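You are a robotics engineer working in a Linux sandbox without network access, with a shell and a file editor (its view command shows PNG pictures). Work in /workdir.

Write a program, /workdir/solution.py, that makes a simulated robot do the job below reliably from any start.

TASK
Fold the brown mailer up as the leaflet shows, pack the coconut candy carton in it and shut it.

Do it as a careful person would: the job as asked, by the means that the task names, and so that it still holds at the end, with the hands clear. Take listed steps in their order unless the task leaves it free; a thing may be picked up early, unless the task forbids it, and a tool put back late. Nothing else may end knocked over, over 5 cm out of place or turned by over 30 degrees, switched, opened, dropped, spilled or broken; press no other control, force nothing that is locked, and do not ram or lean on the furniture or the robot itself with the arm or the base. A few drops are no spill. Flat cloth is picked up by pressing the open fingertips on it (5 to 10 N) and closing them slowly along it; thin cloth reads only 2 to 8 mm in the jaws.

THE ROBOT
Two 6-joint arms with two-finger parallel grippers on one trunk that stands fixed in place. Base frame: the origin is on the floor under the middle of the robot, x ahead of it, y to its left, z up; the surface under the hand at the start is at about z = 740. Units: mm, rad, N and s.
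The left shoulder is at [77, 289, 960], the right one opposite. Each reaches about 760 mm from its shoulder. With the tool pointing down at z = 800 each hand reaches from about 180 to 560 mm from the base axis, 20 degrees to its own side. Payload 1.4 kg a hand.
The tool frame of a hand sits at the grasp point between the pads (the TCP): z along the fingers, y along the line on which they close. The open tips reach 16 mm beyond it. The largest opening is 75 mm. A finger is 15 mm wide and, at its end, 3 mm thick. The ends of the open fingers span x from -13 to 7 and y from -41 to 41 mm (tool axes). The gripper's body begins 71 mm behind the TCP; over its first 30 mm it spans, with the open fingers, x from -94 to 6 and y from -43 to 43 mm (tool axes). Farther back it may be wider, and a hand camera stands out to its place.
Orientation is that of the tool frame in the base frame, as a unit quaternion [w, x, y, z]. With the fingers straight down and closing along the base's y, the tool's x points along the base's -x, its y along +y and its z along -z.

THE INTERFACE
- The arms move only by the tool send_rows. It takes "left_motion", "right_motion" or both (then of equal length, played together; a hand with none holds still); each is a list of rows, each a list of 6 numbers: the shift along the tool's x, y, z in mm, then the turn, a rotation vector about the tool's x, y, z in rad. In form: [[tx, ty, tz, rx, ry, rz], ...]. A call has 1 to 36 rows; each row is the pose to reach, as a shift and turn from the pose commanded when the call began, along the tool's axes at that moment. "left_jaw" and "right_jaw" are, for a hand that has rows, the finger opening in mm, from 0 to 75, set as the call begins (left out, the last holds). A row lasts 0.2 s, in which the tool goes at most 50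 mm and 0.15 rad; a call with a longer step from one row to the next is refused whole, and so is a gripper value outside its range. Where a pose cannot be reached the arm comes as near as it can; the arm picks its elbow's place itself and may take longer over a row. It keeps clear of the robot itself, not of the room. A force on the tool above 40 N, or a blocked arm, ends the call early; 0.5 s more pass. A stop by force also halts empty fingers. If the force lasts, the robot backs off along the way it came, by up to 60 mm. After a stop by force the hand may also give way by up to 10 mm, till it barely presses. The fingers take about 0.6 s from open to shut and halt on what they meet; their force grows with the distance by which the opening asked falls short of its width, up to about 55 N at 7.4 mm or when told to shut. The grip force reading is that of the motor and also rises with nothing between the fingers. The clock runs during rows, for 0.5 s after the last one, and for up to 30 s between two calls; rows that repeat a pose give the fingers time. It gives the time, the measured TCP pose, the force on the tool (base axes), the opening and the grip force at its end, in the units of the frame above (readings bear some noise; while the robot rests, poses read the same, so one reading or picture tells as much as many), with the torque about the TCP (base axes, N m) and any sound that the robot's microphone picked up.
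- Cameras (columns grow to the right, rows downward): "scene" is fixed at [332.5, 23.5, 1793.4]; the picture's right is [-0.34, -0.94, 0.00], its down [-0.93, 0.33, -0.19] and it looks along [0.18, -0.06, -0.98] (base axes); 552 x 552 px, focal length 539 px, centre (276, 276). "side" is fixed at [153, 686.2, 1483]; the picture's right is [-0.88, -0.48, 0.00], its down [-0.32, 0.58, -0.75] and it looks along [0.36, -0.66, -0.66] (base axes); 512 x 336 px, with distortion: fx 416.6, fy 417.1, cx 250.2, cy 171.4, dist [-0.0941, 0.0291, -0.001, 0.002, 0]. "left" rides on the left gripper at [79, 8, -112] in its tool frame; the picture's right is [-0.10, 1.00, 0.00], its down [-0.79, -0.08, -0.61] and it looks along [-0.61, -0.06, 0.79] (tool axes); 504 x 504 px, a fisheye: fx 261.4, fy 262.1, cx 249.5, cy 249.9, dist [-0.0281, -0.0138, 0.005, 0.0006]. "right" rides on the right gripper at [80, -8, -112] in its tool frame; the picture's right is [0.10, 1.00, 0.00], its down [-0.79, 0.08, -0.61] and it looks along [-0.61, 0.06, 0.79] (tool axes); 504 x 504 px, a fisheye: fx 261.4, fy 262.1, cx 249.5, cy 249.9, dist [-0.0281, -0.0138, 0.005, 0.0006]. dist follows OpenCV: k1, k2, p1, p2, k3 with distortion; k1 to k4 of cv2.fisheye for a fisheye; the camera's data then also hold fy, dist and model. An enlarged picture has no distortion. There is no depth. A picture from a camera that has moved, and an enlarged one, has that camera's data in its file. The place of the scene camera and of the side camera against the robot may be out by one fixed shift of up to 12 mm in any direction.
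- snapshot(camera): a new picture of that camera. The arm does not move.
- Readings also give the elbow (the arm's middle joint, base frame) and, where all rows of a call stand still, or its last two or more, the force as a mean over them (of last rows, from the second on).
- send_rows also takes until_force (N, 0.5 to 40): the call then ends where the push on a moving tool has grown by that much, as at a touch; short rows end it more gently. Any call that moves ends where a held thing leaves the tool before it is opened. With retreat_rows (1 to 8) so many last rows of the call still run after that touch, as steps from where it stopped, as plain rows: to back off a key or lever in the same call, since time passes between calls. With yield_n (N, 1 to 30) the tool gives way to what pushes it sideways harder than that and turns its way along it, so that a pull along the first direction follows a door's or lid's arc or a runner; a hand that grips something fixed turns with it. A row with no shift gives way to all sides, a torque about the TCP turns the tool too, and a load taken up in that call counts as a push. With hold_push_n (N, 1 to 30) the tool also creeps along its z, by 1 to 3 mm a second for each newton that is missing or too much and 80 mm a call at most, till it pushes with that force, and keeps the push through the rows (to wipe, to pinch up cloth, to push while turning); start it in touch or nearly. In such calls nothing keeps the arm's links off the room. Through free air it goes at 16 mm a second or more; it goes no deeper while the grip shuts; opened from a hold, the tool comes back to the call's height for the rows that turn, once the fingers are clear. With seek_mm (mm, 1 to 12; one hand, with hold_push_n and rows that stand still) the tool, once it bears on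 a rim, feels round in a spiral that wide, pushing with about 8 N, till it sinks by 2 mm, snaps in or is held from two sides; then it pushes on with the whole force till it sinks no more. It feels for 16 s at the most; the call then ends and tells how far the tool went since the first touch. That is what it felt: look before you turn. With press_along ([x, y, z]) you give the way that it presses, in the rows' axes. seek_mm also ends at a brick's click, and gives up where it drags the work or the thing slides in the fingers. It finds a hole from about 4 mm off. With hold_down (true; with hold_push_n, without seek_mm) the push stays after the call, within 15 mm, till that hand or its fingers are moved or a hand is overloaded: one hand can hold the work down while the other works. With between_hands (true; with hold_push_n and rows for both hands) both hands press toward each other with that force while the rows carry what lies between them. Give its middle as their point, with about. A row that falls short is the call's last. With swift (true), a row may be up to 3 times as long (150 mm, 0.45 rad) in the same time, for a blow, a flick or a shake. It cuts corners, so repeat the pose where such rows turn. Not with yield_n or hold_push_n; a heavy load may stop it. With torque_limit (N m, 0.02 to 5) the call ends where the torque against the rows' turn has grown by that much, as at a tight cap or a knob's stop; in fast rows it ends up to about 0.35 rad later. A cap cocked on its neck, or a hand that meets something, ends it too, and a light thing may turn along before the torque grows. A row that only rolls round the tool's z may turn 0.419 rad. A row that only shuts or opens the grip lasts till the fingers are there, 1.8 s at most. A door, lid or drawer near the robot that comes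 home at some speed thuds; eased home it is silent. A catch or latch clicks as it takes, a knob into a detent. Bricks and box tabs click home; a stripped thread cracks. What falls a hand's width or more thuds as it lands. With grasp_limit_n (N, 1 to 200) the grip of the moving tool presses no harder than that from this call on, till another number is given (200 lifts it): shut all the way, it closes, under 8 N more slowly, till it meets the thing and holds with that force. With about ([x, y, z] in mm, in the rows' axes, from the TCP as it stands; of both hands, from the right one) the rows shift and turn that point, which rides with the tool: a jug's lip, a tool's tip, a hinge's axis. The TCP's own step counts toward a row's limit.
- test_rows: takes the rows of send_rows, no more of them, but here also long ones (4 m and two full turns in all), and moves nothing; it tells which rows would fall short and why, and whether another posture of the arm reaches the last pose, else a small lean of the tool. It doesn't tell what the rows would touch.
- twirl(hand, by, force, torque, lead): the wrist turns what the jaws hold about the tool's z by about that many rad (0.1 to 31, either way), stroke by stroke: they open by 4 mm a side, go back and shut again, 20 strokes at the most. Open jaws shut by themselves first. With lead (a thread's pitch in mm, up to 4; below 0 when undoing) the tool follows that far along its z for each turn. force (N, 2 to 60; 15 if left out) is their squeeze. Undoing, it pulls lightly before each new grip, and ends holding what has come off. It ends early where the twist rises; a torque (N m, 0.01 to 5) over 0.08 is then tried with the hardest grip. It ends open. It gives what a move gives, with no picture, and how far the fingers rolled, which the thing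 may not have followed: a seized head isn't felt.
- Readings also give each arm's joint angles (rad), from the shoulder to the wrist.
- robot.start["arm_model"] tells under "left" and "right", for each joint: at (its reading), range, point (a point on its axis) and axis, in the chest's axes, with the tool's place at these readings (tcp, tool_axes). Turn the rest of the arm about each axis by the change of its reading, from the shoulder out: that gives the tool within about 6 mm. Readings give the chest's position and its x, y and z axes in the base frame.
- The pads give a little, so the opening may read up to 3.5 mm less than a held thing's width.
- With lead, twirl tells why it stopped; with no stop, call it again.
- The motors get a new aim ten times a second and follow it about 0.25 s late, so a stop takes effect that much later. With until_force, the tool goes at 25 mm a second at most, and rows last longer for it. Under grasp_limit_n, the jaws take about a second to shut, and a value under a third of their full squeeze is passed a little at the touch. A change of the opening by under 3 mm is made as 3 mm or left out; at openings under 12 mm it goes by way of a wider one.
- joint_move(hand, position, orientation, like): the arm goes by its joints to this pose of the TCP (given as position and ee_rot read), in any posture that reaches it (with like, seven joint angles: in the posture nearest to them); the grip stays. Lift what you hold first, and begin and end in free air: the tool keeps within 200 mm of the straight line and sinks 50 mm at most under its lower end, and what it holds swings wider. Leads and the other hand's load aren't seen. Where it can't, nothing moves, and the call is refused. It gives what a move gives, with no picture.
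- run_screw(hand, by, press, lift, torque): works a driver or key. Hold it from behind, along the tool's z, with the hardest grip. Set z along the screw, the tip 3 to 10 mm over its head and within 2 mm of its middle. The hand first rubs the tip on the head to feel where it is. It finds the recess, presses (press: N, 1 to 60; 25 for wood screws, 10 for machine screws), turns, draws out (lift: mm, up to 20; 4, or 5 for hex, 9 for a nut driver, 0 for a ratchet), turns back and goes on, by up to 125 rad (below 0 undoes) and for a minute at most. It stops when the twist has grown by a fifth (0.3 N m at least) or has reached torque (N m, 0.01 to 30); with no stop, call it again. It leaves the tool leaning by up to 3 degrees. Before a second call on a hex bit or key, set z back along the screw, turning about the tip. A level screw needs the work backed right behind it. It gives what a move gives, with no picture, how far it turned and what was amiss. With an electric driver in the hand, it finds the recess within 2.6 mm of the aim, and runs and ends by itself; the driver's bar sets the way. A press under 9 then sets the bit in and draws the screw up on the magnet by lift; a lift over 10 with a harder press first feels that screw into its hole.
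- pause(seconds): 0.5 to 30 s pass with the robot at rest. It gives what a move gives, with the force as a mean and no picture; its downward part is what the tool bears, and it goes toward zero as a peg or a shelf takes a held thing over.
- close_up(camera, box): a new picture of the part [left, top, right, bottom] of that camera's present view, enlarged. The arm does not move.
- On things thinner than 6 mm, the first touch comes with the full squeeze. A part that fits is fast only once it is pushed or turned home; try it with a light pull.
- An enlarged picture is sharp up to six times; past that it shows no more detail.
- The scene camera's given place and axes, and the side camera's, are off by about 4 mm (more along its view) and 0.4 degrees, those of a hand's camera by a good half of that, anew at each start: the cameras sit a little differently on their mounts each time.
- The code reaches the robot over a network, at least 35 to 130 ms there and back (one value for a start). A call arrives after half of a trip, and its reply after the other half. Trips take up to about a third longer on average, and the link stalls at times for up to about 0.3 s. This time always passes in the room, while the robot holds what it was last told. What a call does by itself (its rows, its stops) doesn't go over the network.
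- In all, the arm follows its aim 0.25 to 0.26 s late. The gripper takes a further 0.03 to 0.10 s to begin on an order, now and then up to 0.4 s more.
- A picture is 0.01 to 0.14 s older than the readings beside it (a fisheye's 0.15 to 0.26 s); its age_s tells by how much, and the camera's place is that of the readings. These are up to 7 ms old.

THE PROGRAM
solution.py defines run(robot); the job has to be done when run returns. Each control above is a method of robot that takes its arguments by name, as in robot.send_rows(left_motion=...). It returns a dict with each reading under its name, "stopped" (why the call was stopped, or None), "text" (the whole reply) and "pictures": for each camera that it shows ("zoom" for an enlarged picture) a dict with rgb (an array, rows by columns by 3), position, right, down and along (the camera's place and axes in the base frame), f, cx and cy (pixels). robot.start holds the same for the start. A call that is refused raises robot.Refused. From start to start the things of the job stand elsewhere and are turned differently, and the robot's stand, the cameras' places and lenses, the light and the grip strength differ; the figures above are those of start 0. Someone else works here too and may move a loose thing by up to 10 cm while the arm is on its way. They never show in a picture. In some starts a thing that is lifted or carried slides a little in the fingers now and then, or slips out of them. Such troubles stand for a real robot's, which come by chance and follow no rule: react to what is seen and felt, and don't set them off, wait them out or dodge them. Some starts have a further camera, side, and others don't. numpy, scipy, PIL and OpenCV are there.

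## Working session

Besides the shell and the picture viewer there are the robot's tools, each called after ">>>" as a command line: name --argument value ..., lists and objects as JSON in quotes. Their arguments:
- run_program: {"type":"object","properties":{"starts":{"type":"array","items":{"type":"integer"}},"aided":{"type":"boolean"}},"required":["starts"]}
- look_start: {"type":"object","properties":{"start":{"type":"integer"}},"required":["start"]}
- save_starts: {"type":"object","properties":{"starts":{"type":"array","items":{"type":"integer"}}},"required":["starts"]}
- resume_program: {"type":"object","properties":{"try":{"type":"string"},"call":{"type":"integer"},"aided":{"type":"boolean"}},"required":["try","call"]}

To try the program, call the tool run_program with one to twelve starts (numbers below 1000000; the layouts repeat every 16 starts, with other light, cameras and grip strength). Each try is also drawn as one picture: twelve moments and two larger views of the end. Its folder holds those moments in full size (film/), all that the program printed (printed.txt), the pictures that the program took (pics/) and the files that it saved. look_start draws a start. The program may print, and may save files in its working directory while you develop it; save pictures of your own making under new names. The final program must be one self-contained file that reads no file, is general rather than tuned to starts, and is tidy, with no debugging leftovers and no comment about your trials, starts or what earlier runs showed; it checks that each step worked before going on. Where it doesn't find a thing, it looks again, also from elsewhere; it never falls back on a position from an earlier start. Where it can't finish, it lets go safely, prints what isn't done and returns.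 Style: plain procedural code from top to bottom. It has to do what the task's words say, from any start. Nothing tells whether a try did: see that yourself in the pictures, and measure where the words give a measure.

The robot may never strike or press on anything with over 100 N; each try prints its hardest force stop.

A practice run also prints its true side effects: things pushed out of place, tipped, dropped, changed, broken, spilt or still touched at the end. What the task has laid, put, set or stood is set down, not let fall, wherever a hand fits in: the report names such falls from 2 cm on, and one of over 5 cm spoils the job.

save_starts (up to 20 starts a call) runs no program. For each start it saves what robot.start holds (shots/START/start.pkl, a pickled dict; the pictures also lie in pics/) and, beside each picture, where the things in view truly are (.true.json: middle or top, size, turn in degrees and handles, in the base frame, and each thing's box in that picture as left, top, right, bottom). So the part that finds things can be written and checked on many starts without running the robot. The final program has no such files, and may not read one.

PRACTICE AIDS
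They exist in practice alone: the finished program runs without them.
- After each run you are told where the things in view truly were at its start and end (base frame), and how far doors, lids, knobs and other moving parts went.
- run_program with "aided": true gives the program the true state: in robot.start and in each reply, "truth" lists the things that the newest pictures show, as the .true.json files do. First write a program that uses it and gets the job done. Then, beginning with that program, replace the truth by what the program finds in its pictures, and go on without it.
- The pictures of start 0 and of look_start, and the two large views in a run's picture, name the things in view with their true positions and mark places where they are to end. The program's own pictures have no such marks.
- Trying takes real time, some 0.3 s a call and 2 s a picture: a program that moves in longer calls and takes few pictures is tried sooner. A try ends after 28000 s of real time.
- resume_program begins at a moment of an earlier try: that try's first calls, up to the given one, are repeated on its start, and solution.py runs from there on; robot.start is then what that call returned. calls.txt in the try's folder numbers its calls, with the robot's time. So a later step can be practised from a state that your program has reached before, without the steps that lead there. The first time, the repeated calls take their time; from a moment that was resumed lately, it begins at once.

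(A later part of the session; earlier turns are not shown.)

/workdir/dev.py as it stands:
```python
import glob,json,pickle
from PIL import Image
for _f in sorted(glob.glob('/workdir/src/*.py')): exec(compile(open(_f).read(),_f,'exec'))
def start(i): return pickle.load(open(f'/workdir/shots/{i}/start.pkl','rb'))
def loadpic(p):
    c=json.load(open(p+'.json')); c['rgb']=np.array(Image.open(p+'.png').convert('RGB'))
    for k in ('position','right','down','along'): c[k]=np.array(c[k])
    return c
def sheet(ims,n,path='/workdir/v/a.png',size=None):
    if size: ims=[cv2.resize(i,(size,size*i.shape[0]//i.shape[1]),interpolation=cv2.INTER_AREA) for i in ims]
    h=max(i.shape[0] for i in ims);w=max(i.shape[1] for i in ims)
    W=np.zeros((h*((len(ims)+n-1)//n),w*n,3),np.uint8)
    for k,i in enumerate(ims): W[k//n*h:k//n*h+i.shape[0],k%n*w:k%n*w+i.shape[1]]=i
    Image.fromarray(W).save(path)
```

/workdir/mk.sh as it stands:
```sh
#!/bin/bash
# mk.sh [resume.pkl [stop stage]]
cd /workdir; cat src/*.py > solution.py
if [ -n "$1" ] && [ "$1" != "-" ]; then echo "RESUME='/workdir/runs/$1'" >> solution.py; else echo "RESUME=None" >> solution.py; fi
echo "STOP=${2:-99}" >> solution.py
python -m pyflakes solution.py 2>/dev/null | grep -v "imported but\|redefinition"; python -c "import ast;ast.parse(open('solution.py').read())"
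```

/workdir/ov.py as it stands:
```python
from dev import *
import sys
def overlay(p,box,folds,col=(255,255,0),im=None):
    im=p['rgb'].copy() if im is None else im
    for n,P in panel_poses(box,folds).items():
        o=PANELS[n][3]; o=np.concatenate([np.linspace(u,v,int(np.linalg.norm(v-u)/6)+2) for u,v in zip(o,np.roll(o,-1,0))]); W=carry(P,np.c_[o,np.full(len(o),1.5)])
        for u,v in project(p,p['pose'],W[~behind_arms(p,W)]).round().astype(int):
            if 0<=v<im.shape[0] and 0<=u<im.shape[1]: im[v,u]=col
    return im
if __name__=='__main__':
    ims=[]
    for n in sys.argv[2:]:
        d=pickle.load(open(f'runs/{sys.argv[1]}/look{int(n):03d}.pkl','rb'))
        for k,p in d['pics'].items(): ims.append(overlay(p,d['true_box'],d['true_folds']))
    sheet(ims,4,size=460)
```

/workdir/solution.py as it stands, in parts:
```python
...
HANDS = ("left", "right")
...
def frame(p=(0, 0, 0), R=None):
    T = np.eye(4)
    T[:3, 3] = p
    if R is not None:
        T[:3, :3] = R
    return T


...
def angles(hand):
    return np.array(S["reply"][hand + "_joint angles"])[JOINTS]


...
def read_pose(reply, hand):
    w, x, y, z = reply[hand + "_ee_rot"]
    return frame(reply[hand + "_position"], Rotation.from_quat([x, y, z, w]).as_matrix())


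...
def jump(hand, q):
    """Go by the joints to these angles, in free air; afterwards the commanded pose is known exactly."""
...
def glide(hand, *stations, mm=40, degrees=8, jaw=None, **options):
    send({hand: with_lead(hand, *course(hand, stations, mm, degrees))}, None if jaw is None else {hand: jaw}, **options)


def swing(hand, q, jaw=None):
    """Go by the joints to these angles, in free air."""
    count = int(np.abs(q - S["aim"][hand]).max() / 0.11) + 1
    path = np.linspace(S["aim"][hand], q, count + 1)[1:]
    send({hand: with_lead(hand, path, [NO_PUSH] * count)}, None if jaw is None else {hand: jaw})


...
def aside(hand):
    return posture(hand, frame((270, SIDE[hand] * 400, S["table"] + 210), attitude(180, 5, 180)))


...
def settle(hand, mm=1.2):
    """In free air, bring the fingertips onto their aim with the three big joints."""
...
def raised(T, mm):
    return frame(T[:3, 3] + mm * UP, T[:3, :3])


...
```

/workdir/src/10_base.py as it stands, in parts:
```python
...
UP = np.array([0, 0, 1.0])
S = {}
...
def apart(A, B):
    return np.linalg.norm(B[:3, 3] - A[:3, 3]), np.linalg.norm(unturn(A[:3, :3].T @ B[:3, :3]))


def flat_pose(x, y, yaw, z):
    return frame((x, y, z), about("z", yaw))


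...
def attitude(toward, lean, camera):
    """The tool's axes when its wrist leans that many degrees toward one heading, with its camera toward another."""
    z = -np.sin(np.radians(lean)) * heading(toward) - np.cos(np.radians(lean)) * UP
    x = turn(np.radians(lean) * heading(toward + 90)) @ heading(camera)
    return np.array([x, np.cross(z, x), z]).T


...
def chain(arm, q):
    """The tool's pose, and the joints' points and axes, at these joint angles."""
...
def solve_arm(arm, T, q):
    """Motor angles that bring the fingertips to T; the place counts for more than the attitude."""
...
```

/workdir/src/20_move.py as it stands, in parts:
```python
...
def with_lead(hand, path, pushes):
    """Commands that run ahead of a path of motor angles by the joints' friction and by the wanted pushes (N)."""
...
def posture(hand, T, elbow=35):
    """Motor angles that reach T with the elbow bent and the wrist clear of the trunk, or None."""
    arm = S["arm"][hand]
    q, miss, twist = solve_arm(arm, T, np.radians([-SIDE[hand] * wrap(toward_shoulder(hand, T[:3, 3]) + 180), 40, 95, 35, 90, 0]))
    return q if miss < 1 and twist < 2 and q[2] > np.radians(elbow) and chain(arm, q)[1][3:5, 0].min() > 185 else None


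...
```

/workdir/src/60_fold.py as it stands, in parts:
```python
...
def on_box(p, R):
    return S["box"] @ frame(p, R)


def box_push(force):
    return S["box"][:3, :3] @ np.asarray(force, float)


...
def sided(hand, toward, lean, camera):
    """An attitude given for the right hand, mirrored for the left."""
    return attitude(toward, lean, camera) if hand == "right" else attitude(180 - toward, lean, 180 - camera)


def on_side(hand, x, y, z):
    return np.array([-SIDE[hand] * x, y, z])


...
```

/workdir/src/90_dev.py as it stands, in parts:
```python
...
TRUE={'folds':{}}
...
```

```bash
cd /workdir && cat runs/051_start10/log.txt; nproc; free -g
```

```text
## calibrate
moved 0.0
calibrated 0.75 [6, 6] [440.2 181.4 741.2] -77.9 [-0.4 -0.1  0.   0.2 -1.  -0.7  0.5  0.2  0.3 -0.   0.8 -1.2  0.1 -0.6  0.1  0.2  0.2 -0.7 -0.1  0.4  0.2 -0.1 -1.3 -0.4  0.6 -0.  -0.2 -0.2  0.2  0.3 -0.7 -1.9  0.8
  0.1  0.2  0.8 -0.1 -0.8  0.2 -0.9 -1.6 -0.   0.2  0.1 -0.2 -0.   0.3  0.3  0.3  0.2  1.5  0.   0.1  0. ]
gauge [-1.8  3.4  1.2] 0.1
== s1 call 49 t 79
## park
carton score 1.41 0.42
carton score 1.34 0.43
drag 55 right 35 [652.  -84.  741.2] [653.  -84.  741.2]
pressed [-1.6  0.  -1.8] [-0.7, -1.2, 9.2]
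carton score 1.42 0.43
carton score 1.33 0.48
carton [ 562.  -111.   741.2] [ 559.  -114.4  757.2]
gripped 54.2 r 312,55,10.6 F-1,8,0  442,178,741 -78
== s2 call 80 t 140
## place
look86 job l -251,-122,214.5 F0,2,-1  
slid l 123,-95,51.1 F-1,-1,-1  382,92,741 -78
look95 job l 48,-22,50.7 F1,0,-2  
slid l -121,22,45.4 F-1,-0,-3  372,45,742 -51
look103 job l -133,107,43.0 F-1,0,-4  
slid l -159,131,44.9 F-2,0,-3  353,7,742 -23
look111 job l -80,230,43.4 F-1,0,-3  
slid l -78,227,49.6 F1,0,-1  364,-5,742 -11
look119 job l -49,247,47.1 F-1,1,-3  
slid l -38,252,48.7 F-1,1,-2  386,-5,742 -6
look127 job l -45,251,45.9 F0,-1,-2  
slid l -44,250,47.2 F-1,-0,-2  406,-4,742 -2
look135 job l -49,251,46.2 F-1,0,-3  
== s3 call 135 t 202
## calibrate
moved 0.0
calibrated 1.27 [16, 16] [404.7   0.  742.9] -1.2 [-0.4 -0.1  0.1  0.3 -1.  -0.6  0.8 -0.4  0.7 -0.   0.8 -1.3  0.1 -1.   0.1  0.2  0.1 -0.8  0.   0.4  0.3 -0.1 -1.1 -0.3  0.6 -0.1  0.3 -0.2 -0.   0.3 -0.5 -1.8  0.8
  0.6  0.1  1.2 -0.1 -0.9  0.  -0.7 -1.8 -0.   0.1  0.1 -0.1 -0.1  0.3  0.3  0.3  0.3  1.6 -0.   0.1  0.1]
gauge [-1.3  4.   2.9] 0.8
== s4 call 205 t 311
## loosen
look211 job r -64,-216,160.7 F5,-0,1  
look219 job r -65,-216,160.4 F3,1,0  406,-4,741 -2
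edge r -24,-100,2.6 F-5,-18,6  
pried 58 18 r -24,-97,20.5 F1,-16,-4 front=17 
look233 job r -66,-217,160.7 F3,1,0 front=3 
edge r -22,-102,1.7 F-4,-9,4  
pried 55 56 r -22,-77,47.8 F-0,-7,-2 front=58 
look245 job r -67,-216,160.7 F2,0,1 front=29 
== s5 call 246 t 371
## back
seesaw r -24,-102,1.6 F-0,0,5 front=15 406,-7,758 -1 tilt 16
look265 job r -29,-31,-0.5 F-0,0,17 front=22 back=6 lid=5 tuck=1 406,-6,741 -2
pushed 119.6 1.0 l -31,-35,175.6 F-5,3,-1 back=111 lid=10 tuck=3 
pushed 121.9 0.4 l -27,-42,171.7 F-6,4,-0 back=113 
held 121.9 l -27,-42,172.0 F-5,4,-1 back=114 lid=9 
  short left 0.2 6.9 [-22.  35.  84.  85.  39. -30.]
look275 job l -76,300,191.8 F3,3,1 back=60 lid=1 tuck=2 
pushed 142.6 8.3 l -26,15,37.2 F-4,6,8 Lbe=-7 back=139 Rbe=-7 
pushed 144.9 8.9 l -27,14,34.8 F-4,6,10 Lbe=-13 back=141 Rbe=-13 lid=-1 tuck=1 
pushed 144.8 9.7 l -27,14,34.6 F-4,7,8 Lbe=-15 Rbe=-15 
pushed 144.4 10.6 l -26,14,34.5 F-3,7,9 back=142 lid=-2 
pushed 144.6 11.5 l -26,13,34.4 F-2,5,9 Lbe=-16 Rbe=-16 
pushed 144.7 12.3 l -26,14,33.7 F-2,7,9 Lbe=-17 Rbe=-17 tuck=0 
held 146.1 l -26,12,32.4 F-3,7,8 Lbe=-22 back=144 Rbe=-22 lid=-5 
look292 job l -70,216,160.9 F3,2,1 Lbe=-8 back=84 Rbe=-8 lid=1 406,-6,741 -1
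== s6 call 292 t 437
## front
look299 job r -70,-215,161.2 F4,0,1  
look309 job r -67,-217,160.4 F2,1,1  406,-6,741 -2
pushed 141.4 8.5 r -27,-24,30.7 F-4,-8,10 front=138 Lfe=-5 Rfe=-5 
pushed 143.9 9.4 r -27,-22,29.2 F-3,-8,12 front=141 Lfe=-12 Rfe=-12 
pushed 144.9 10.4 r -27,-21,28.0 F-1,-8,10 front=142 Lfe=-16 Rfe=-16 
pushed 144.9 11.2 r -27,-21,27.7 F-3,-7,10 front=143 Lfe=-17 Rfe=-17 
pushed 144.9 12.0 r -27,-21,27.3 F-2,-7,11 Lfe=-19 Rfe=-19 
pushed 146.0 12.8 r -27,-21,26.0 F-2,-8,11 front=144 Lfe=-22 Rfe=-22 
held 148.0 r -27,-20,24.6 F-2,-7,11 front=147 Lfe=-28 Rfe=-28 
look328 job r -66,-216,158.4 F3,1,1 front=86 Lfe=-12 Rfe=-12 
== s7 call 328 t 484
## ears
grip 2.5 l -43,-62,30.8 F2,-7,0 front=90 406,-10,742 -2
look342 job r 215,-73,158.8 F1,-6,-1 back=76 lid=0 441,-4,742 -90
behind r 120,86,10.9 F1,9,-4 Rbe=-6 440,-4,742 -90
pushed 42 154.4 r 56,40,24.5 F1,3,-2 back=72 Rbe=151 440,-5,742 -90
held r 57,44,24.8 F0,1,-1 back=70 Rbe=153 
look355 job r 213,-71,160.6 F2,5,1 Rbe=88 
behind r 119,-87,21.7 F-1,3,-2  
pushed 36 155.5 r 60,-39,24.4 F-1,3,-1 Rfe=153 
held r 58,-40,25.0 F0,2,-2 Rfe=156 
look368 job r 214,-73,159.5 F-0,5,0 Rfe=90 
before letting go l -47,-59,28.9 F0,1,12  
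let go l -43,-49,105.0 F0,-1,-2 front=87 438,-4,741 -89
look375 job l -218,-61,160.3 F-0,4,0  
grip 2.2 r 47,-62,28.0 F2,-6,0 front=90 433,-4,742 -89
look390 job l -217,-71,159.6 F2,-4,-1  441,-5,741 -91
behind l -120,86,6.3 F-0,8,-4 Lbe=-3 back=71 
pushed 40 151.0 l -59,40,21.2 F-2,2,2 Lbe=149 back=72 
held l -59,45,22.9 F-2,1,2 Lbe=151 back=69 
look403 job l -216,-69,162.4 F-2,3,0 Lbe=87 
behind l -118,-85,22.2 F-0,-0,-4  
pushed 36 154.7 l -60,-39,23.3 F-0,4,1 Lfe=160 442,-6,741 -92
held l -60,-40,23.6 F0,4,-1 Lfe=161 
look414 job l -214,-77,160.2 F-0,4,0 Lfe=93 
== s8 call 414 t 598
## raise
tilted r 52,-58,33.7 F-2,4,-2 Router=5 441,-8,752 -91 tilt 6
under l -195,2,11.6 F-3,5,-3 Louter=10 Ltop=5 Linner=4 Router=1 442,-6,741 -91
held l -84,1,100.2 F-3,-6,2 Louter=90 Ltop=8 Linner=8 Lbe=91 
look428 job l -216,-70,159.5 F-2,4,1 Louter=49 Ltop=1 Linner=1 Lbe=87 
before letting go r 47,-62,25.8 F3,-1,11  
let go r 43,-48,104.1 F-1,-1,-1 front=87 Rfe=84 
look435 job r 216,-69,161.0 F0,5,0  
grip 2.2 l -49,-62,27.6 F-2,-6,1 front=90 back=70 437,-6,742 -90
look450 job r 216,-69,159.9 F2,4,1  438,-3,742 -90 tilt 1
tilted l -50,-54,34.6 F3,5,-3 front=89 441,-5,753 -90 tilt 6
under r 196,1,11.6 F2,4,-4 Router=9 Rtop=4 Rinner=4 441,-6,742 -90
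held r 85,-1,96.5 F3,-4,2 Rfe=90 Router=90 Rtop=10 Rbe=91 Rinner=8 441,-6,741 -90
look466 job r 212,-76,160.5 F2,4,1 Router=49 Rtop=1 Rbe=88 Rinner=1 441,-6,742 -90
== s9 call 466 t 664
## lock
look474 job r 214,-73,160.5 F2,5,2 back=85 Rwing=1 lid=1 
roll r 82,-1,60.2 F1,1,5 Router=90 Rtop=81 Rbe=90 Rinner=12 441,-6,741 -90
down r 85,-2,46.4 F1,1,6 Rtop=95 Rinner=21 
astride r 83,1,22.3 F5,-4,4 back=86 Rtop=98 Rinner=60 
   HEARD 483 ['heard: click, click']
pinch 10.5 35.0 r 88,-4,13.8 F5,-2,27 Rtop=81 Rinner=100 442,-5,741 -90
open r 82,6,87.4 F0,-0,-0 Rinner=98 442,-5,742 -90
look490 job r 215,-75,157.3 F-1,0,-4 back=88 
seated r 81,-6,53.7 F0,2,20 Rtop=95 Rinner=86 442,-5,741 -90
look501 job r 213,-78,158.8 F-0,4,0 Rtop=94 Rwing=0 442,-4,742 -89
before letting go l -50,-60,24.9 F-1,-0,11  
let go l -44,-48,104.1 F1,-0,-1 Lfe=86 lid=0 437,3,741 -92
look508 job l -210,-68,161.1 F-0,4,-0  
grip 2.5 r 44,-58,32.2 F-3,3,-0  439,4,742 -92
look525 job l -215,-65,160.6 F-1,4,1 front=90 439,-2,742 -90
roll l -80,-0,59.8 F-0,3,5 Lfe=90 Louter=90 Ltop=79 Linner=12 Lbe=90 439,-2,741 -90
down l -83,-0,46.4 F-1,0,6 Louter=89 Ltop=98 Linner=14 
astride l -82,3,24.2 F-5,-4,3 Linner=58 
   HEARD 534 ['heard: click, click']
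pinch 11.2 33.0 l -89,-3,13.0 F-5,-2,26 Louter=90 Ltop=81 Linner=99 440,-3,741 -90
open l -81,4,87.9 F-1,1,-1 Linner=98 
look541 job l -218,-68,158.4 F2,-0,-3 back=89 
seated l -81,-5,51.8 F-0,1,19 Ltop=95 Linner=85 Lwing=-1 
look552 job l -215,-72,158.1 F1,4,0  440,-3,742 -91
== s10 call 552 t 768
## pack
look558 job r 210,-75,161.1 F0,3,0  438,-8,742 -89
carton score 1.24 0.47
carton [ 355.  -430.   742.9] [ 356.1 -431.7  758.9]
gripped 51.1 r 425,-93,15.4 F-1,-3,3  
look573 job l -223,-64,157.2 F0,4,-0  
look589 job r 213,-66,161.2 F1,3,1 front=89 Ltop=94 lid=-1 432,-9,741 -90
== s11 call 589 t 812
## tuck
grip 2.5 l -44,-59,30.5 F-1,-1,-0  432,-9,742 -90
look605 job r 215,-65,159.9 F1,-5,-1 front=90 437,-5,741 -91
gripped 2.2 r 50,64,199.3 F-1,5,0  437,-5,742 -91
folded r 53,137,112.8 F1,-3,6 back=87 lid=-58 tuck=148 437,-5,741 -91
held r 53,137,111.8 F3,-2,6  
back r 50,21,176.4 F-1,4,1 back=91 lid=4 tuck=75 438,-5,741 -91
look625 job r 215,-72,159.8 F-1,-4,-1 front=91 lid=-9 tuck=86 
== s12 call 625 t 859
## wings
look634 job r 215,-72,159.5 F-1,-5,-0  441,-5,741 -91
half r 86,58,113.0 F3,-4,-1 Rwing=96 440,-5,742 -91
round r 57,88,119.2 F3,-8,2 back=89 Rwing=139 lid=-20 442,-4,741 -90
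narrow r 54,70,121.3 F3,6,-1 Rwing=149 lid=-10 443,-3,741 -89
pinched 11.2 21.9 r 51,62,119.3 F5,5,-0 Rwing=172 lid=0 
look649 job r 214,-79,162.4 F1,4,0 Rwing=99 lid=-8 
before letting go l -46,-58,28.6 F-3,-4,10  
let go l -40,-44,108.5 F1,-2,-2  
look656 job l -218,-62,161.2 F-1,4,-0  
grip 2.5 r 44,-58,30.0 F-3,6,0 front=90 445,-2,741 -89
look671 job l -216,-70,160.9 F-2,4,1  442,-5,741 -91
half l -93,71,117.8 F-5,-3,1 back=90 Lwing=45 lid=14 443,-6,742 -91 tilt 1
round l -55,98,128.0 F-3,-6,2 back=91 Lwing=34 lid=10 tuck=84 444,-8,742 -93
narrow l -50,76,122.9 F-1,8,-2 Lwing=33 lid=14 tuck=83 443,-7,742 -92
pinched 9.0 0.1 l -48,69,119.8 F-2,7,-2 lid=11 
look686 job l -213,-55,160.5 F-0,4,-1 Lwing=28 lid=4 435,-2,741 -89
look694 job l -215,-78,159.0 F-0,3,-0  445,-6,741 -92
half l -93,68,117.3 F-6,-3,1 Lwing=57 lid=16 448,-9,742 -94
round l -56,98,128.2 F-3,-5,2 Lwing=37 lid=12 tuck=75 450,-11,741 -96
narrow l -51,77,122.0 F-2,8,-3 Lwing=35 lid=16 449,-11,742 -95
pinched 8.7 0.0 l -48,70,120.3 F-1,7,-2 lid=13 449,-11,741 -95
look709 job l -215,-66,161.4 F-1,3,1 front=91 Lwing=29 Rwing=97 lid=4 442,-5,741 -91
look717 job l -217,-79,159.0 F1,5,1  446,-6,741 -92
half l -93,70,116.6 F-6,-1,0 Lwing=49 lid=18 448,-7,742 -93
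round l -54,97,127.3 F-3,-5,2 Lwing=34 Rwing=98 lid=12 450,-8,741 -94
narrow l -51,75,122.0 F-0,7,-2 Lwing=32 lid=17 449,-8,742 -93
pinched 9.6 0.0 l -47,69,120.2 F-2,7,-1 Lwing=34 lid=14 449,-8,741 -93
look730 job l -214,-63,157.4 F-2,4,1 Lwing=30 lid=4 443,-4,741 -90
FAILED the left wing would not stay folded
end 730 971.3 {'name': 'coconut candy carton', 'centre': [438.0, -15.0, 759.0], 'size': [110.0, 52.0, 32.0], 'yaw': 91.0, 'tilt': 0, 'foot_top_z': [743.0, 775.0]} {'front': 90.8, 'left front ear': 89.5, 'left outer': 89.5, 'left top': 93.6, 'left inner': 85.7, 'right front ear': 89.5, 'left back ear': 89.5, 'back': 91.0, 'right outer': 89.5, 'right top': 93.6, 'right back ear': 89.5, 'left wing': 30.0, 'right wing': 98.4, 'lid': 4.0, 'right inner': 85.7, 'tuck': 75.2}
2
               total        used        free      shared  buff/cache   available
Mem:               3           0           3           0           0           3
Swap:              0           0           0
```

```bash
cd /workdir && for s in 6 1; do echo "--- $s"; sed -n '/## tuck/,$p' runs/051_start$s/log.txt | cut -c1-150 | head -42; done; for s in 12 13 4 14 15; do echo "--- $s"; tail -8 runs/051_start$s/log.txt | cut -c1-260 | grep -v "^end\|^  0\|^calibrated"; done
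```

```text
--- 6
## tuck
grip 2.4 l -45,-59,29.3 F-0,0,0  433,-2,742 -91
look605 job r 214,-73,158.6 F3,4,-1  431,4,741 -89
gripped 2.1 r 49,65,197.1 F-2,8,2 lid=-2 
folded r 53,138,108.7 F-2,-3,5 back=86 lid=-59 tuck=149 
held r 52,138,109.5 F-0,-3,7  
back r 48,21,176.2 F-0,4,-0 back=91 lid=4 tuck=74 432,4,742 -89
look625 job r 214,-75,157.3 F-2,-4,-2 lid=-8 tuck=84 432,4,741 -89
== s12 call 625 t 817
## wings
look632 job r 213,-71,158.0 F0,-2,-2  431,4,741 -90
half r 82,53,112.4 F3,-3,-1 lid=-9 Rwing=101 430,3,741 -90
round r 54,87,118.8 F3,-7,1 back=89 lid=-21 Rwing=144 431,4,742 -90
narrow r 49,67,121.0 F2,5,-1 lid=-9 Rwing=156 
pinched 11.8 18.8 r 47,59,122.4 F5,5,-0 lid=0 Rwing=172 tuck=69 432,5,741 -89
look645 job r 216,-74,159.7 F1,3,0 lid=-8 Rwing=100 432,5,741 -90
before letting go l -46,-61,28.3 F-0,-3,7  
let go l -42,-51,106.8 F1,-1,-2  
look652 job l -216,-71,160.2 F-1,3,0  
grip 2.6 r 46,-57,30.1 F-3,4,0  433,5,741 -89
look669 job l -216,-70,159.3 F-2,3,-0  433,5,742 -89
half l -93,72,114.7 F-4,-2,0 Lwing=27 lid=17 434,4,742 -90 tilt 1
round l -54,99,128.6 F-2,-5,2 back=91 Lwing=23 lid=11 tuck=70 
narrow l -49,74,122.7 F-1,7,-3 Lwing=27 lid=15 433,4,742 -90 tilt 1
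pinched 9.0 0.0 l -47,66,118.0 F-1,6,-2 Lwing=26 
look682 job l -217,-54,158.7 F-3,4,-1 Lwing=18 lid=4 427,7,741 -87
look692 job l -216,-82,158.6 F-2,3,-0  435,2,741 -92
half l -95,68,115.6 F-6,-0,-1 Lwing=51 lid=15 438,0,742 -94
round l -55,97,127.3 F-3,-5,2 Lwing=36 lid=12 440,-3,741 -95
narrow l -50,75,121.5 F-3,6,-3 Lwing=34 lid=16 Rwing=99 439,-2,742 -95
pinched 9.1 0.0 l -48,68,118.8 F-2,8,-1 lid=14 
look706 job l -214,-72,160.3 F-2,3,1 Lwing=27 lid=4 front=91 Rwing=97 433,3,741 -91
look713 job l -215,-77,158.6 F0,5,-1  
half l -93,69,117.8 F-4,-2,1 Lwing=46 lid=16 433,3,742 -91
round l -53,96,128.1 F-2,-5,2 Lwing=33 lid=10 434,2,741 -92
narrow l -50,72,120.7 F-0,7,-3 Lwing=32 lid=16 433,2,741 -91
pinched 8.8 0.1 l -47,65,118.7 F-2,8,-2 lid=13 
look728 job l -216,-58,159.9 F-0,2,1 Lwing=28 lid=4 Rwing=95 428,6,741 -88
FAILED the left wing would not stay folded
end 728 925.9 {'name': 'coconut candy carton', 'centre': [430.0, 10.0, 759.0], 'size': [110.0, 52.0, 32.0], 'yaw': -88.0, 'tilt': 0, 'foot_top_z': [74
--- 1
## tuck
grip 2.2 l -46,-60,28.3 F2,5,-0  441,0,742 -90
look647 job r 213,-66,160.6 F3,5,1  
gripped 2.1 r 50,64,197.1 F-1,7,1 tuck=1 
folded r 51,138,116.4 F0,-2,7 back=86 lid=-56 tuck=145 441,0,741 -90
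held r 51,138,116.0 F-0,-3,7  
back r 49,22,176.7 F0,4,0 back=91 lid=4 tuck=74 440,0,742 -90
look666 job r 217,-67,161.9 F-2,-4,-0 lid=-8 tuck=85 440,1,741 -90
== s12 call 666 t 894
## wings
look675 job r 217,-73,162.0 F1,-5,-0  444,4,742 -89
half r 84,55,111.8 F3,-3,0 lid=-5 Rwing=98 
round r 55,88,119.0 F3,-6,0 back=89 lid=-18 Rwing=141 445,6,742 -87
narrow r 50,68,120.2 F1,5,-1 lid=-8 Rwing=149 444,7,742 -87
pinched 11.1 15.4 r 48,62,119.8 F3,6,0 lid=1 Rwing=172 446,10,742 -87
look690 job r 218,-83,160.1 F1,4,0 lid=-6 Rwing=99 446,10,741 -87
before letting go l -45,-61,26.8 F0,1,4  
let go l -36,-44,112.9 F1,-0,-2  
look697 job l -221,-63,157.9 F-0,4,-0  
grip 2.4 r 45,-58,30.7 F-4,5,-1  447,9,741 -87
look714 job l -216,-72,158.1 F-1,4,0 front=89 445,2,742 -89
half l -85,60,115.3 F-4,-1,0 Lwing=96 lid=-4 446,0,742 -89
round l -56,92,122.5 F-3,-7,3 Lwing=138 lid=-18 448,-2,742 -91
narrow l -52,73,122.5 F-3,3,-2 Lwing=145 lid=-10 448,-3,741 -91
pinched 11.3 23.7 l -49,65,119.2 F-4,4,-0 Lwing=172 lid=0 
look729 job l -218,-78,160.9 F-0,3,1 Lwing=100 lid=-5 
== s13 call 729 t 959
## shut
look739 job l -213,-54,158.0 F-0,5,1 front=90 436,-30,741 -87
look745 job r 214,-80,161.2 F1,4,-0  
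FAILED a move ended early: stopped in row 7 (left hand): the arm was blocked; the commanded pose is now the measured one
end 750 978.8 {'name': 'coconut candy carton', 'centre': [436.0, -33.0, 759.0], 'size': [110.0, 52.0, 32.0], 'yaw': 93.0, 'tilt': 0, 'foot_top_z': [74
--- 12
carton [ 440.  -180.   740.9] [ 440.1 -181.1  756.9]
gripped 51.3 r 240,121,12.6 F-0,2,-0  287,41,741 -82
== s2 call 68 t 107
## place
look74 job l -355,27,207.0 F0,2,0  
FAILED a move ended early: , approached as far as the arm can: row 9 (row 9: the arm would meet the robot's body; short by 26.0 mm and 0.0 rad)
left joints allow a turn about th
--- 13
== s2 call 70 t 110
## place
look76 job l -255,-357,204.9 F-2,1,1  
slid l -267,-349,211.6 F3,-3,-2  377,74,742 -126
look85 job l -203,-272,212.0 F3,-2,-2  
FAILED a move ended early: , approached as far as the arm can: row 7 (row 7: the arm would meet the robot's body; short by 25.0 mm and 0.017 rad)
left joints allow a turn about 
--- 4
carton [ 563.  -199.   740.7] [ 563.8 -201.6  756.7]
gripped 51.2 r 28,-242,16.0 F-10,2,1  
== s2 call 112 t 165
## place
look118 job l -125,411,207.0 F1,-0,-0  
FAILED a move ended early: , approached as far as the arm can: row 11 (row 11: the arm would meet the robot's body; short by 6.0 mm and 0.017 rad)
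left joints allow a turn about
--- 14
gauge [ 8.  -9.1  0.9] -0.6
== s1 call 48 t 74
## park
carton score 1.17 0.33
carton score 1.17 0.39
drag 55 right 55 [710.   18.  740.9] [712.   20.  740.9]
FAILED a move ended early: stopped in row 4 (right hand): the arm was blocked (hand on something outside); the commanded pose is now the measured one
--- 15
pried 61 111 r -15,-21,60.2 F1,0,-2  415,6,741 -1
look211 job r -63,-217,159.2 F4,2,1  
edge r -27,-99,2.4 F-5,-17,5  
pried 57 16 r -25,-96,19.0 F0,-17,-4 front=14 
look225 job r -64,-216,160.2 F4,1,1 front=0 
edge r -26,-98,3.0 F-5,-19,4  
FAILED a move ended early: stopped in row 8 (right hand): the arm was blocked; the commanded pose is now the measured one
```

```bash
cd /workdir && ls runs/051_start10 | head -80 | tr '\n' ' '; ls runs/051_start10/film; tail -3 runs/051_start10/calls.txt | cut -c1-300
```

```text
calls.txt film film.png log.txt look086.pkl look095.pkl look103.pkl look111.pkl look119.pkl look127.pkl look135.pkl look211.pkl look219.pkl look233.pkl look245.pkl look265.pkl look275.pkl look292.pkl look299.pkl look309.pkl look328.pkl look342.pkl look355.pkl look368.pkl look375.pkl look390.pkl look403.pkl look414.pkl look428.pkl look435.pkl look450.pkl look466.pkl look474.pkl look490.pkl look501.pkl look508.pkl look525.pkl look541.pkl look552.pkl look558.pkl look573.pkl look589.pkl look605.pkl look625.pkl look634.pkl look649.pkl look656.pkl look671.pkl look686.pkl look694.pkl look709.pkl look717.pkl look730.pkl pics printed.txt s1.pkl s10.pkl s11.pkl s12.pkl s2.pkl s3.pkl s4.pkl s5.pkl s6.pkl s7.pkl s8.pkl s9.pkl solution.py 00_0s.png
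01_89s.png
02_184s.png
03_350s.png
04_445s.png
05_559s.png
06_699s.png
07_755s.png
08_813s.png
09_885s.png
10_929s.png
11_972s.png
728 971.4 s snapshot
729 971.5 s close_up
730 971.7 s snapshot
```

```bash
cd /workdir && python ov.py 051_start10 671 686 634 649 && ls runs/051_start10/pics | wc -l
```

```text
426
```

View /workdir/v/a.png

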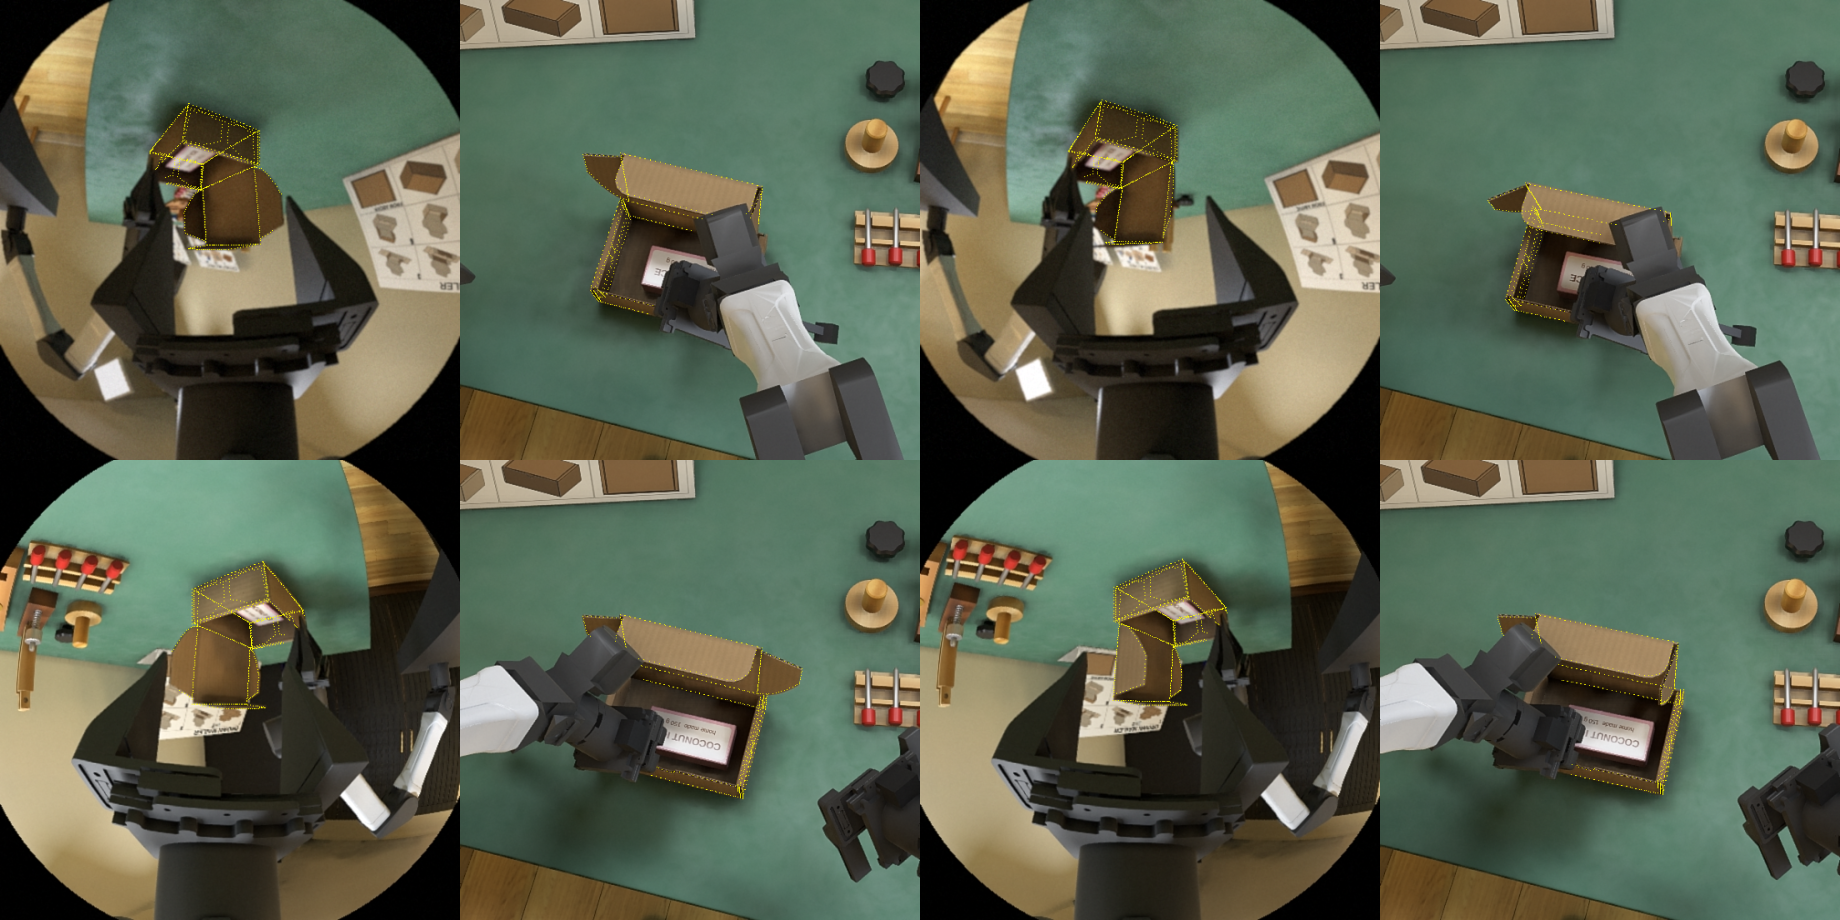

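```bash
cd /workdir && cat > b1.py <<'EOF'
from dev import *
def load(p):
    d,t,n,st=pickle.load(open('/workdir/runs/'+p+'.pkl','rb')); S.clear(); S.update(d); TRUE.update(t); S['robot']=type('R',(),{'start':st,'n':n}); return st
def log(*a): print(*a)
def defl(hand,T,push):
    q=solve_arm(S['arm'][hand],T,posture(hand,T,20) if posture(hand,T,20) is not None else S['aim'][hand])[0]; S['aim'][hand]=q; S['lead'][hand]=np.zeros(6);S['trim'][hand]=np.zeros(6)
    c=with_lead(hand,[q],[np.array(push,float)])[0]; A,B=chain(S['arm'][hand],q)[0],chain(S['arm'][hand],c)[0]
    return np.degrees(q).round(), np.degrees(c-q).round(1), np.round(apart(A,B),2)
if __name__=='__main__':
    load('051_start1/s13'); S['box']=flat_pose(436,-30,-87,741)
    print('hold_side',defl('left',on_box(on_side('left',86,-10,65),sided('left',0,50,0)),-22*UP))
    S['box']=flat_pose(440,0,-90,741)
    print('seat',defl('left',on_box(on_side('left',80,0,63),sided('left',-10,55,-100)),-24*UP))
    print('roll',defl('left',on_box(on_side('left',90,0,16),sided('left',-90,25,-90)),-24*UP))
    load('051_start15/s4')
    print('press',defl('left',on_box((-25,-5,4),attitude(105,38,190)),-23*UP))
    for p in (13,16,17,18,19,20): print('pry',p,defl('right',on_box((-25,-106,3),attitude(-90,15,180)),box_push((0,p,-4))),defl('right',on_box((-25,-106,3),attitude(-90,15,180)),box_push((0,p,5)))[1:])
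EOF
python b1.py; tail -12 runs/051_start15/calls.txt; grep -n "edge\|pried" runs/051_start15/log.txt runs/051_start1/log.txt runs/051_start6/log.txt; cat runs/051_start14/printed.txt; tail -8 runs/051_start14/calls.txt; grep -A6 FAILED runs/051_start12/log.txt | cut -c1-400
```

```text
hold_side (array([ 21.,  31., 112.,  11.,  48., -54.]), array([ 0. ,  6.3,  4.2,  9.7, 10.9, -0. ]), array([116.2,   0.4]))
seat (array([ 10.,  42., 107.,   5.,  42.,  33.]), array([ 0. ,  6.7,  3.7,  5.9, 18.9, -4.8]), array([119.1,   0.4]))
roll (array([ 32.,  38., 104.,  17., 105.,  31.]), array([ 0. ,  7. ,  4.2,  7.7, -3.2,  0.2]), array([109.5,   0.3]))
press (array([ 28.,  42., 113.,  -4.,  61.,  43.]), array([ 0. ,  6.6,  3.8, 10.1, 13.2, -3.7]), array([124.5,   0.4]))
pry 13 (array([ 23.,  40., 105.,  25.,  76.,  25.]), array([ 3. ,  0. , -1.2, -7.9, -9.9,  2.8]), array([62.1,  0.2])) (array([  3. ,  -2.3,  -2.5,  -8.1, -13. ,   3.5]), array([87.7,  0.3]))
pry 16 (array([ 23.,  40., 105.,  25.,  76.,  25.]), array([  3.7,  -0.2,  -1.6,  -9.7, -12.5,   3.6]), array([78.3,  0.3])) (array([  3.7,  -2.5,  -2.8, -10. , -15.6,   4.2]), array([103.9,   0.4]))
pry 17 (array([ 23.,  40., 105.,  25.,  76.,  25.]), array([  3.9,  -0.2,  -1.7, -10.3, -13.3,   3.8]), array([83.7,  0.3])) (array([  3.9,  -2.6,  -3. , -10.6, -16.5,   4.5]), array([109.3,   0.4]))
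pry 18 (array([ 23.,  40., 105.,  25.,  76.,  25.]), array([  4.1,  -0.3,  -1.8, -10.9, -14.2,   4.1]), array([89.1,  0.3])) (array([  4.1,  -2.6,  -3.1, -11.2, -17.3,   4.7]), array([114.7,   0.4]))
pry 19 (array([ 23.,  40., 105.,  25.,  76.,  25.]), array([  4.4,  -0.3,  -2. , -11.6, -15.1,   4.3]), array([94.4,  0.4])) (array([  4.4,  -2.7,  -3.2, -11.8, -18.2,   5. ]), array([120. ,   0.4]))
pry 20 (array([ 23.,  40., 105.,  25.,  76.,  25.]), array([  4.6,  -0.4,  -2.1, -12.2, -15.9,   4.5]), array([99.8,  0.4])) (array([  4.6,  -2.8,  -3.4, -12.4, -19. ,   5.2]), array([125.3,   0.5]))
220 308.6 s send_rows
221 310.8 s send_rows
222 311.8 s pause
223 311.9 s snapshot
224 312.0 s close_up
225 312.1 s snapshot
226 314.9 s send_rows
227 315.7 s send_rows
228 316.5 s send_rows
229 317.3 s send_rows
230 319.5 s send_rows
231 322.3 s send_rows
runs/051_start15/log.txt:34:edge r -26,-99,2.7 F-4,-17,4  
runs/051_start15/log.txt:35:pried 61 111 r -15,-21,60.2 F1,0,-2  415,6,741 -1
runs/051_start15/log.txt:37:edge r -27,-99,2.4 F-5,-17,5  
runs/051_start15/log.txt:38:pried 57 16 r -25,-96,19.0 F0,-17,-4 front=14 
runs/051_start15/log.txt:40:edge r -26,-98,3.0 F-5,-19,4  
runs/051_start1/log.txt:35:edge r -26,-100,2.3 F-5,-19,6  
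runs/051_start1/log.txt:36:pried 58 16 r -25,-98,19.1 F1,-16,-3 front=15 
runs/051_start1/log.txt:38:edge r -24,-100,2.8 F-6,-19,6  
runs/051_start1/log.txt:39:pried 64 114 r -15,-16,61.2 F1,2,-2  408,-1,741 -1
runs/051_start1/log.txt:41:edge r -27,-100,2.2 F-5,-19,5  
runs/051_start1/log.txt:42:pried 58 15 r -26,-98,17.8 F1,-18,-5 front=14 
runs/051_start1/log.txt:44:edge r -23,-99,2.6 F-5,-21,5  
runs/051_start1/log.txt:45:pried 59 22 r -23,-95,24.6 F0,-19,-2 front=22 
runs/051_start1/log.txt:47:edge r -25,-102,1.7 F-5,-10,6 front=5 
runs/051_start1/log.txt:48:pried 54 51 r -25,-80,44.7 F1,-7,-1 front=54 
runs/051_start6/log.txt:35:edge r -27,-100,3.1 F-4,-17,5  
runs/051_start6/log.txt:36:pried 57 19 r -27,-97,21.4 F0,-15,-5 front=17 
runs/051_start6/log.txt:38:edge r -21,-102,2.5 F-5,-10,5  
runs/051_start6/log.txt:39:pried 56 57 r -21,-76,49.2 F0,-6,-3 front=57 
not done: a move ended early: stopped in row 4 (right hand): the arm was blocked (hand on something outside); the commanded pose is now the measured one
51 84.8 s pause
52 84.9 s snapshot
53 86.6 s send_rows
54 87.6 s send_rows
55 88.6 s send_rows
56 89.4 s send_rows
57 90.2 s send_rows
58 92.1 s send_rows
FAILED a move ended early: , approached as far as the arm can: row 9 (row 9: the arm would meet the robot's body; short by 26.0 mm and 0.0 rad)
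left joints allow a turn about th
end 75 111.5 {'name': 'coconut candy carton', 'centre': [357.0, -429.0, 756.0], 'size': [110.0, 52.0, 32.0], 'yaw': 0.0, 'tilt': 0, 'foot_top_z': [740.0, 772.0]} {'right inner': 0.0, 'left outer': -0.0, 'left back ear': 0.0, 'right top': 0.0, 'left top': 0.0, 'back': -0.0, 'right outer': -0.0, 'right back ear': 0.0, 'left inner': 0.0, 'left front ear': -0.0, 'front': -0.0, 'left wing': 0.0, 'lid':
```

```bash
cd /workdir && cat > exp_block.py <<'EOF'
def job():
    for hand in HANDS:
        jump(hand, aside(hand))
    hand='right'
    def err(): 
        q=angles(hand); return np.round(apart(S['sent'][hand],read_pose(S['reply'],hand)),2), np.array(S['reply'][hand+'_wrist_force'])
    for p,R in (((400,-330,740),attitude(-90,50,-90)),((400,-330,740),attitude(180,15,180)),((400,-330,740),attitude(180,50,180)),((520,-330,740),attitude(180,50,270))):
        T=frame(p,R)
        for mode in ('steps','ramp'):
            try:
                swing(hand,posture(hand,raised(T,60),20),jaw=0)
                glide(hand,raised(T,10)); settle(hand)
                if mode=='steps':
                    glide(hand,T)
                    for n in (10,16,20,23,26,29):
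                        glide(hand,(T,-n*UP)); log(n,*err())
                else:
                    glide(hand,T,(T,-24*UP),mm=4); log('ramp',*err())
                    glide(hand,(T,-24*UP),(T,-24*UP),(T,-24*UP)); log('stay',*err())
                glide(hand,T,raised(T,60))
            except Failed as e:
                log('F',e,S['reply']['text'][:600].replace('\n',' | ')); glide(hand,raised(T,60))
EOF
./mk.sh; cat exp_block.py >> solution.py; python pv.py 2>&1 | head -3; cat pv.py
```

```text
Traceback (most recent call last):
  File "/workdir/pv.py", line 3, in <module>
    run=sorted(glob.glob('/workdir/runs/%03d_*'%int(sys.argv[1])))[0]; pat=sys.argv[2] if len(sys.argv)>2 else '*'
import sys,glob,cv2,numpy as np
from PIL import Image
run=sorted(glob.glob('/workdir/runs/%03d_*'%int(sys.argv[1])))[0]; pat=sys.argv[2] if len(sys.argv)>2 else '*'
n=int(sys.argv[3]) if len(sys.argv)>3 else 4; size=int(sys.argv[4]) if len(sys.argv)>4 else 380
fs=[f for f in sorted(glob.glob(run+'/pics/*'+pat+'.png')) if '/000_' not in f]
if len(sys.argv)>5: fs=eval('fs[%s]'%sys.argv[5])
ims=[]
for f in fs:
    i=np.array(Image.open(f).convert('RGB')); i=cv2.resize(i,(size,size*i.shape[0]//i.shape[1]),interpolation=cv2.INTER_AREA)
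    cv2.putText(i,f.split('/')[-1][:-4],(4,14),0,.45,(255,255,0),1); ims.append(i)
h=max(i.shape[0] for i in ims);W=np.zeros((h*((len(ims)+n-1)//n),size*min(n,len(ims)),3),np.uint8)
for k,i in enumerate(ims): W[k//n*h:k//n*h+i.shape[0],k%n*size:k%n*size+size]=i
Image.fromarray(W).save('/workdir/v/a.png'); print(len(ims))
```

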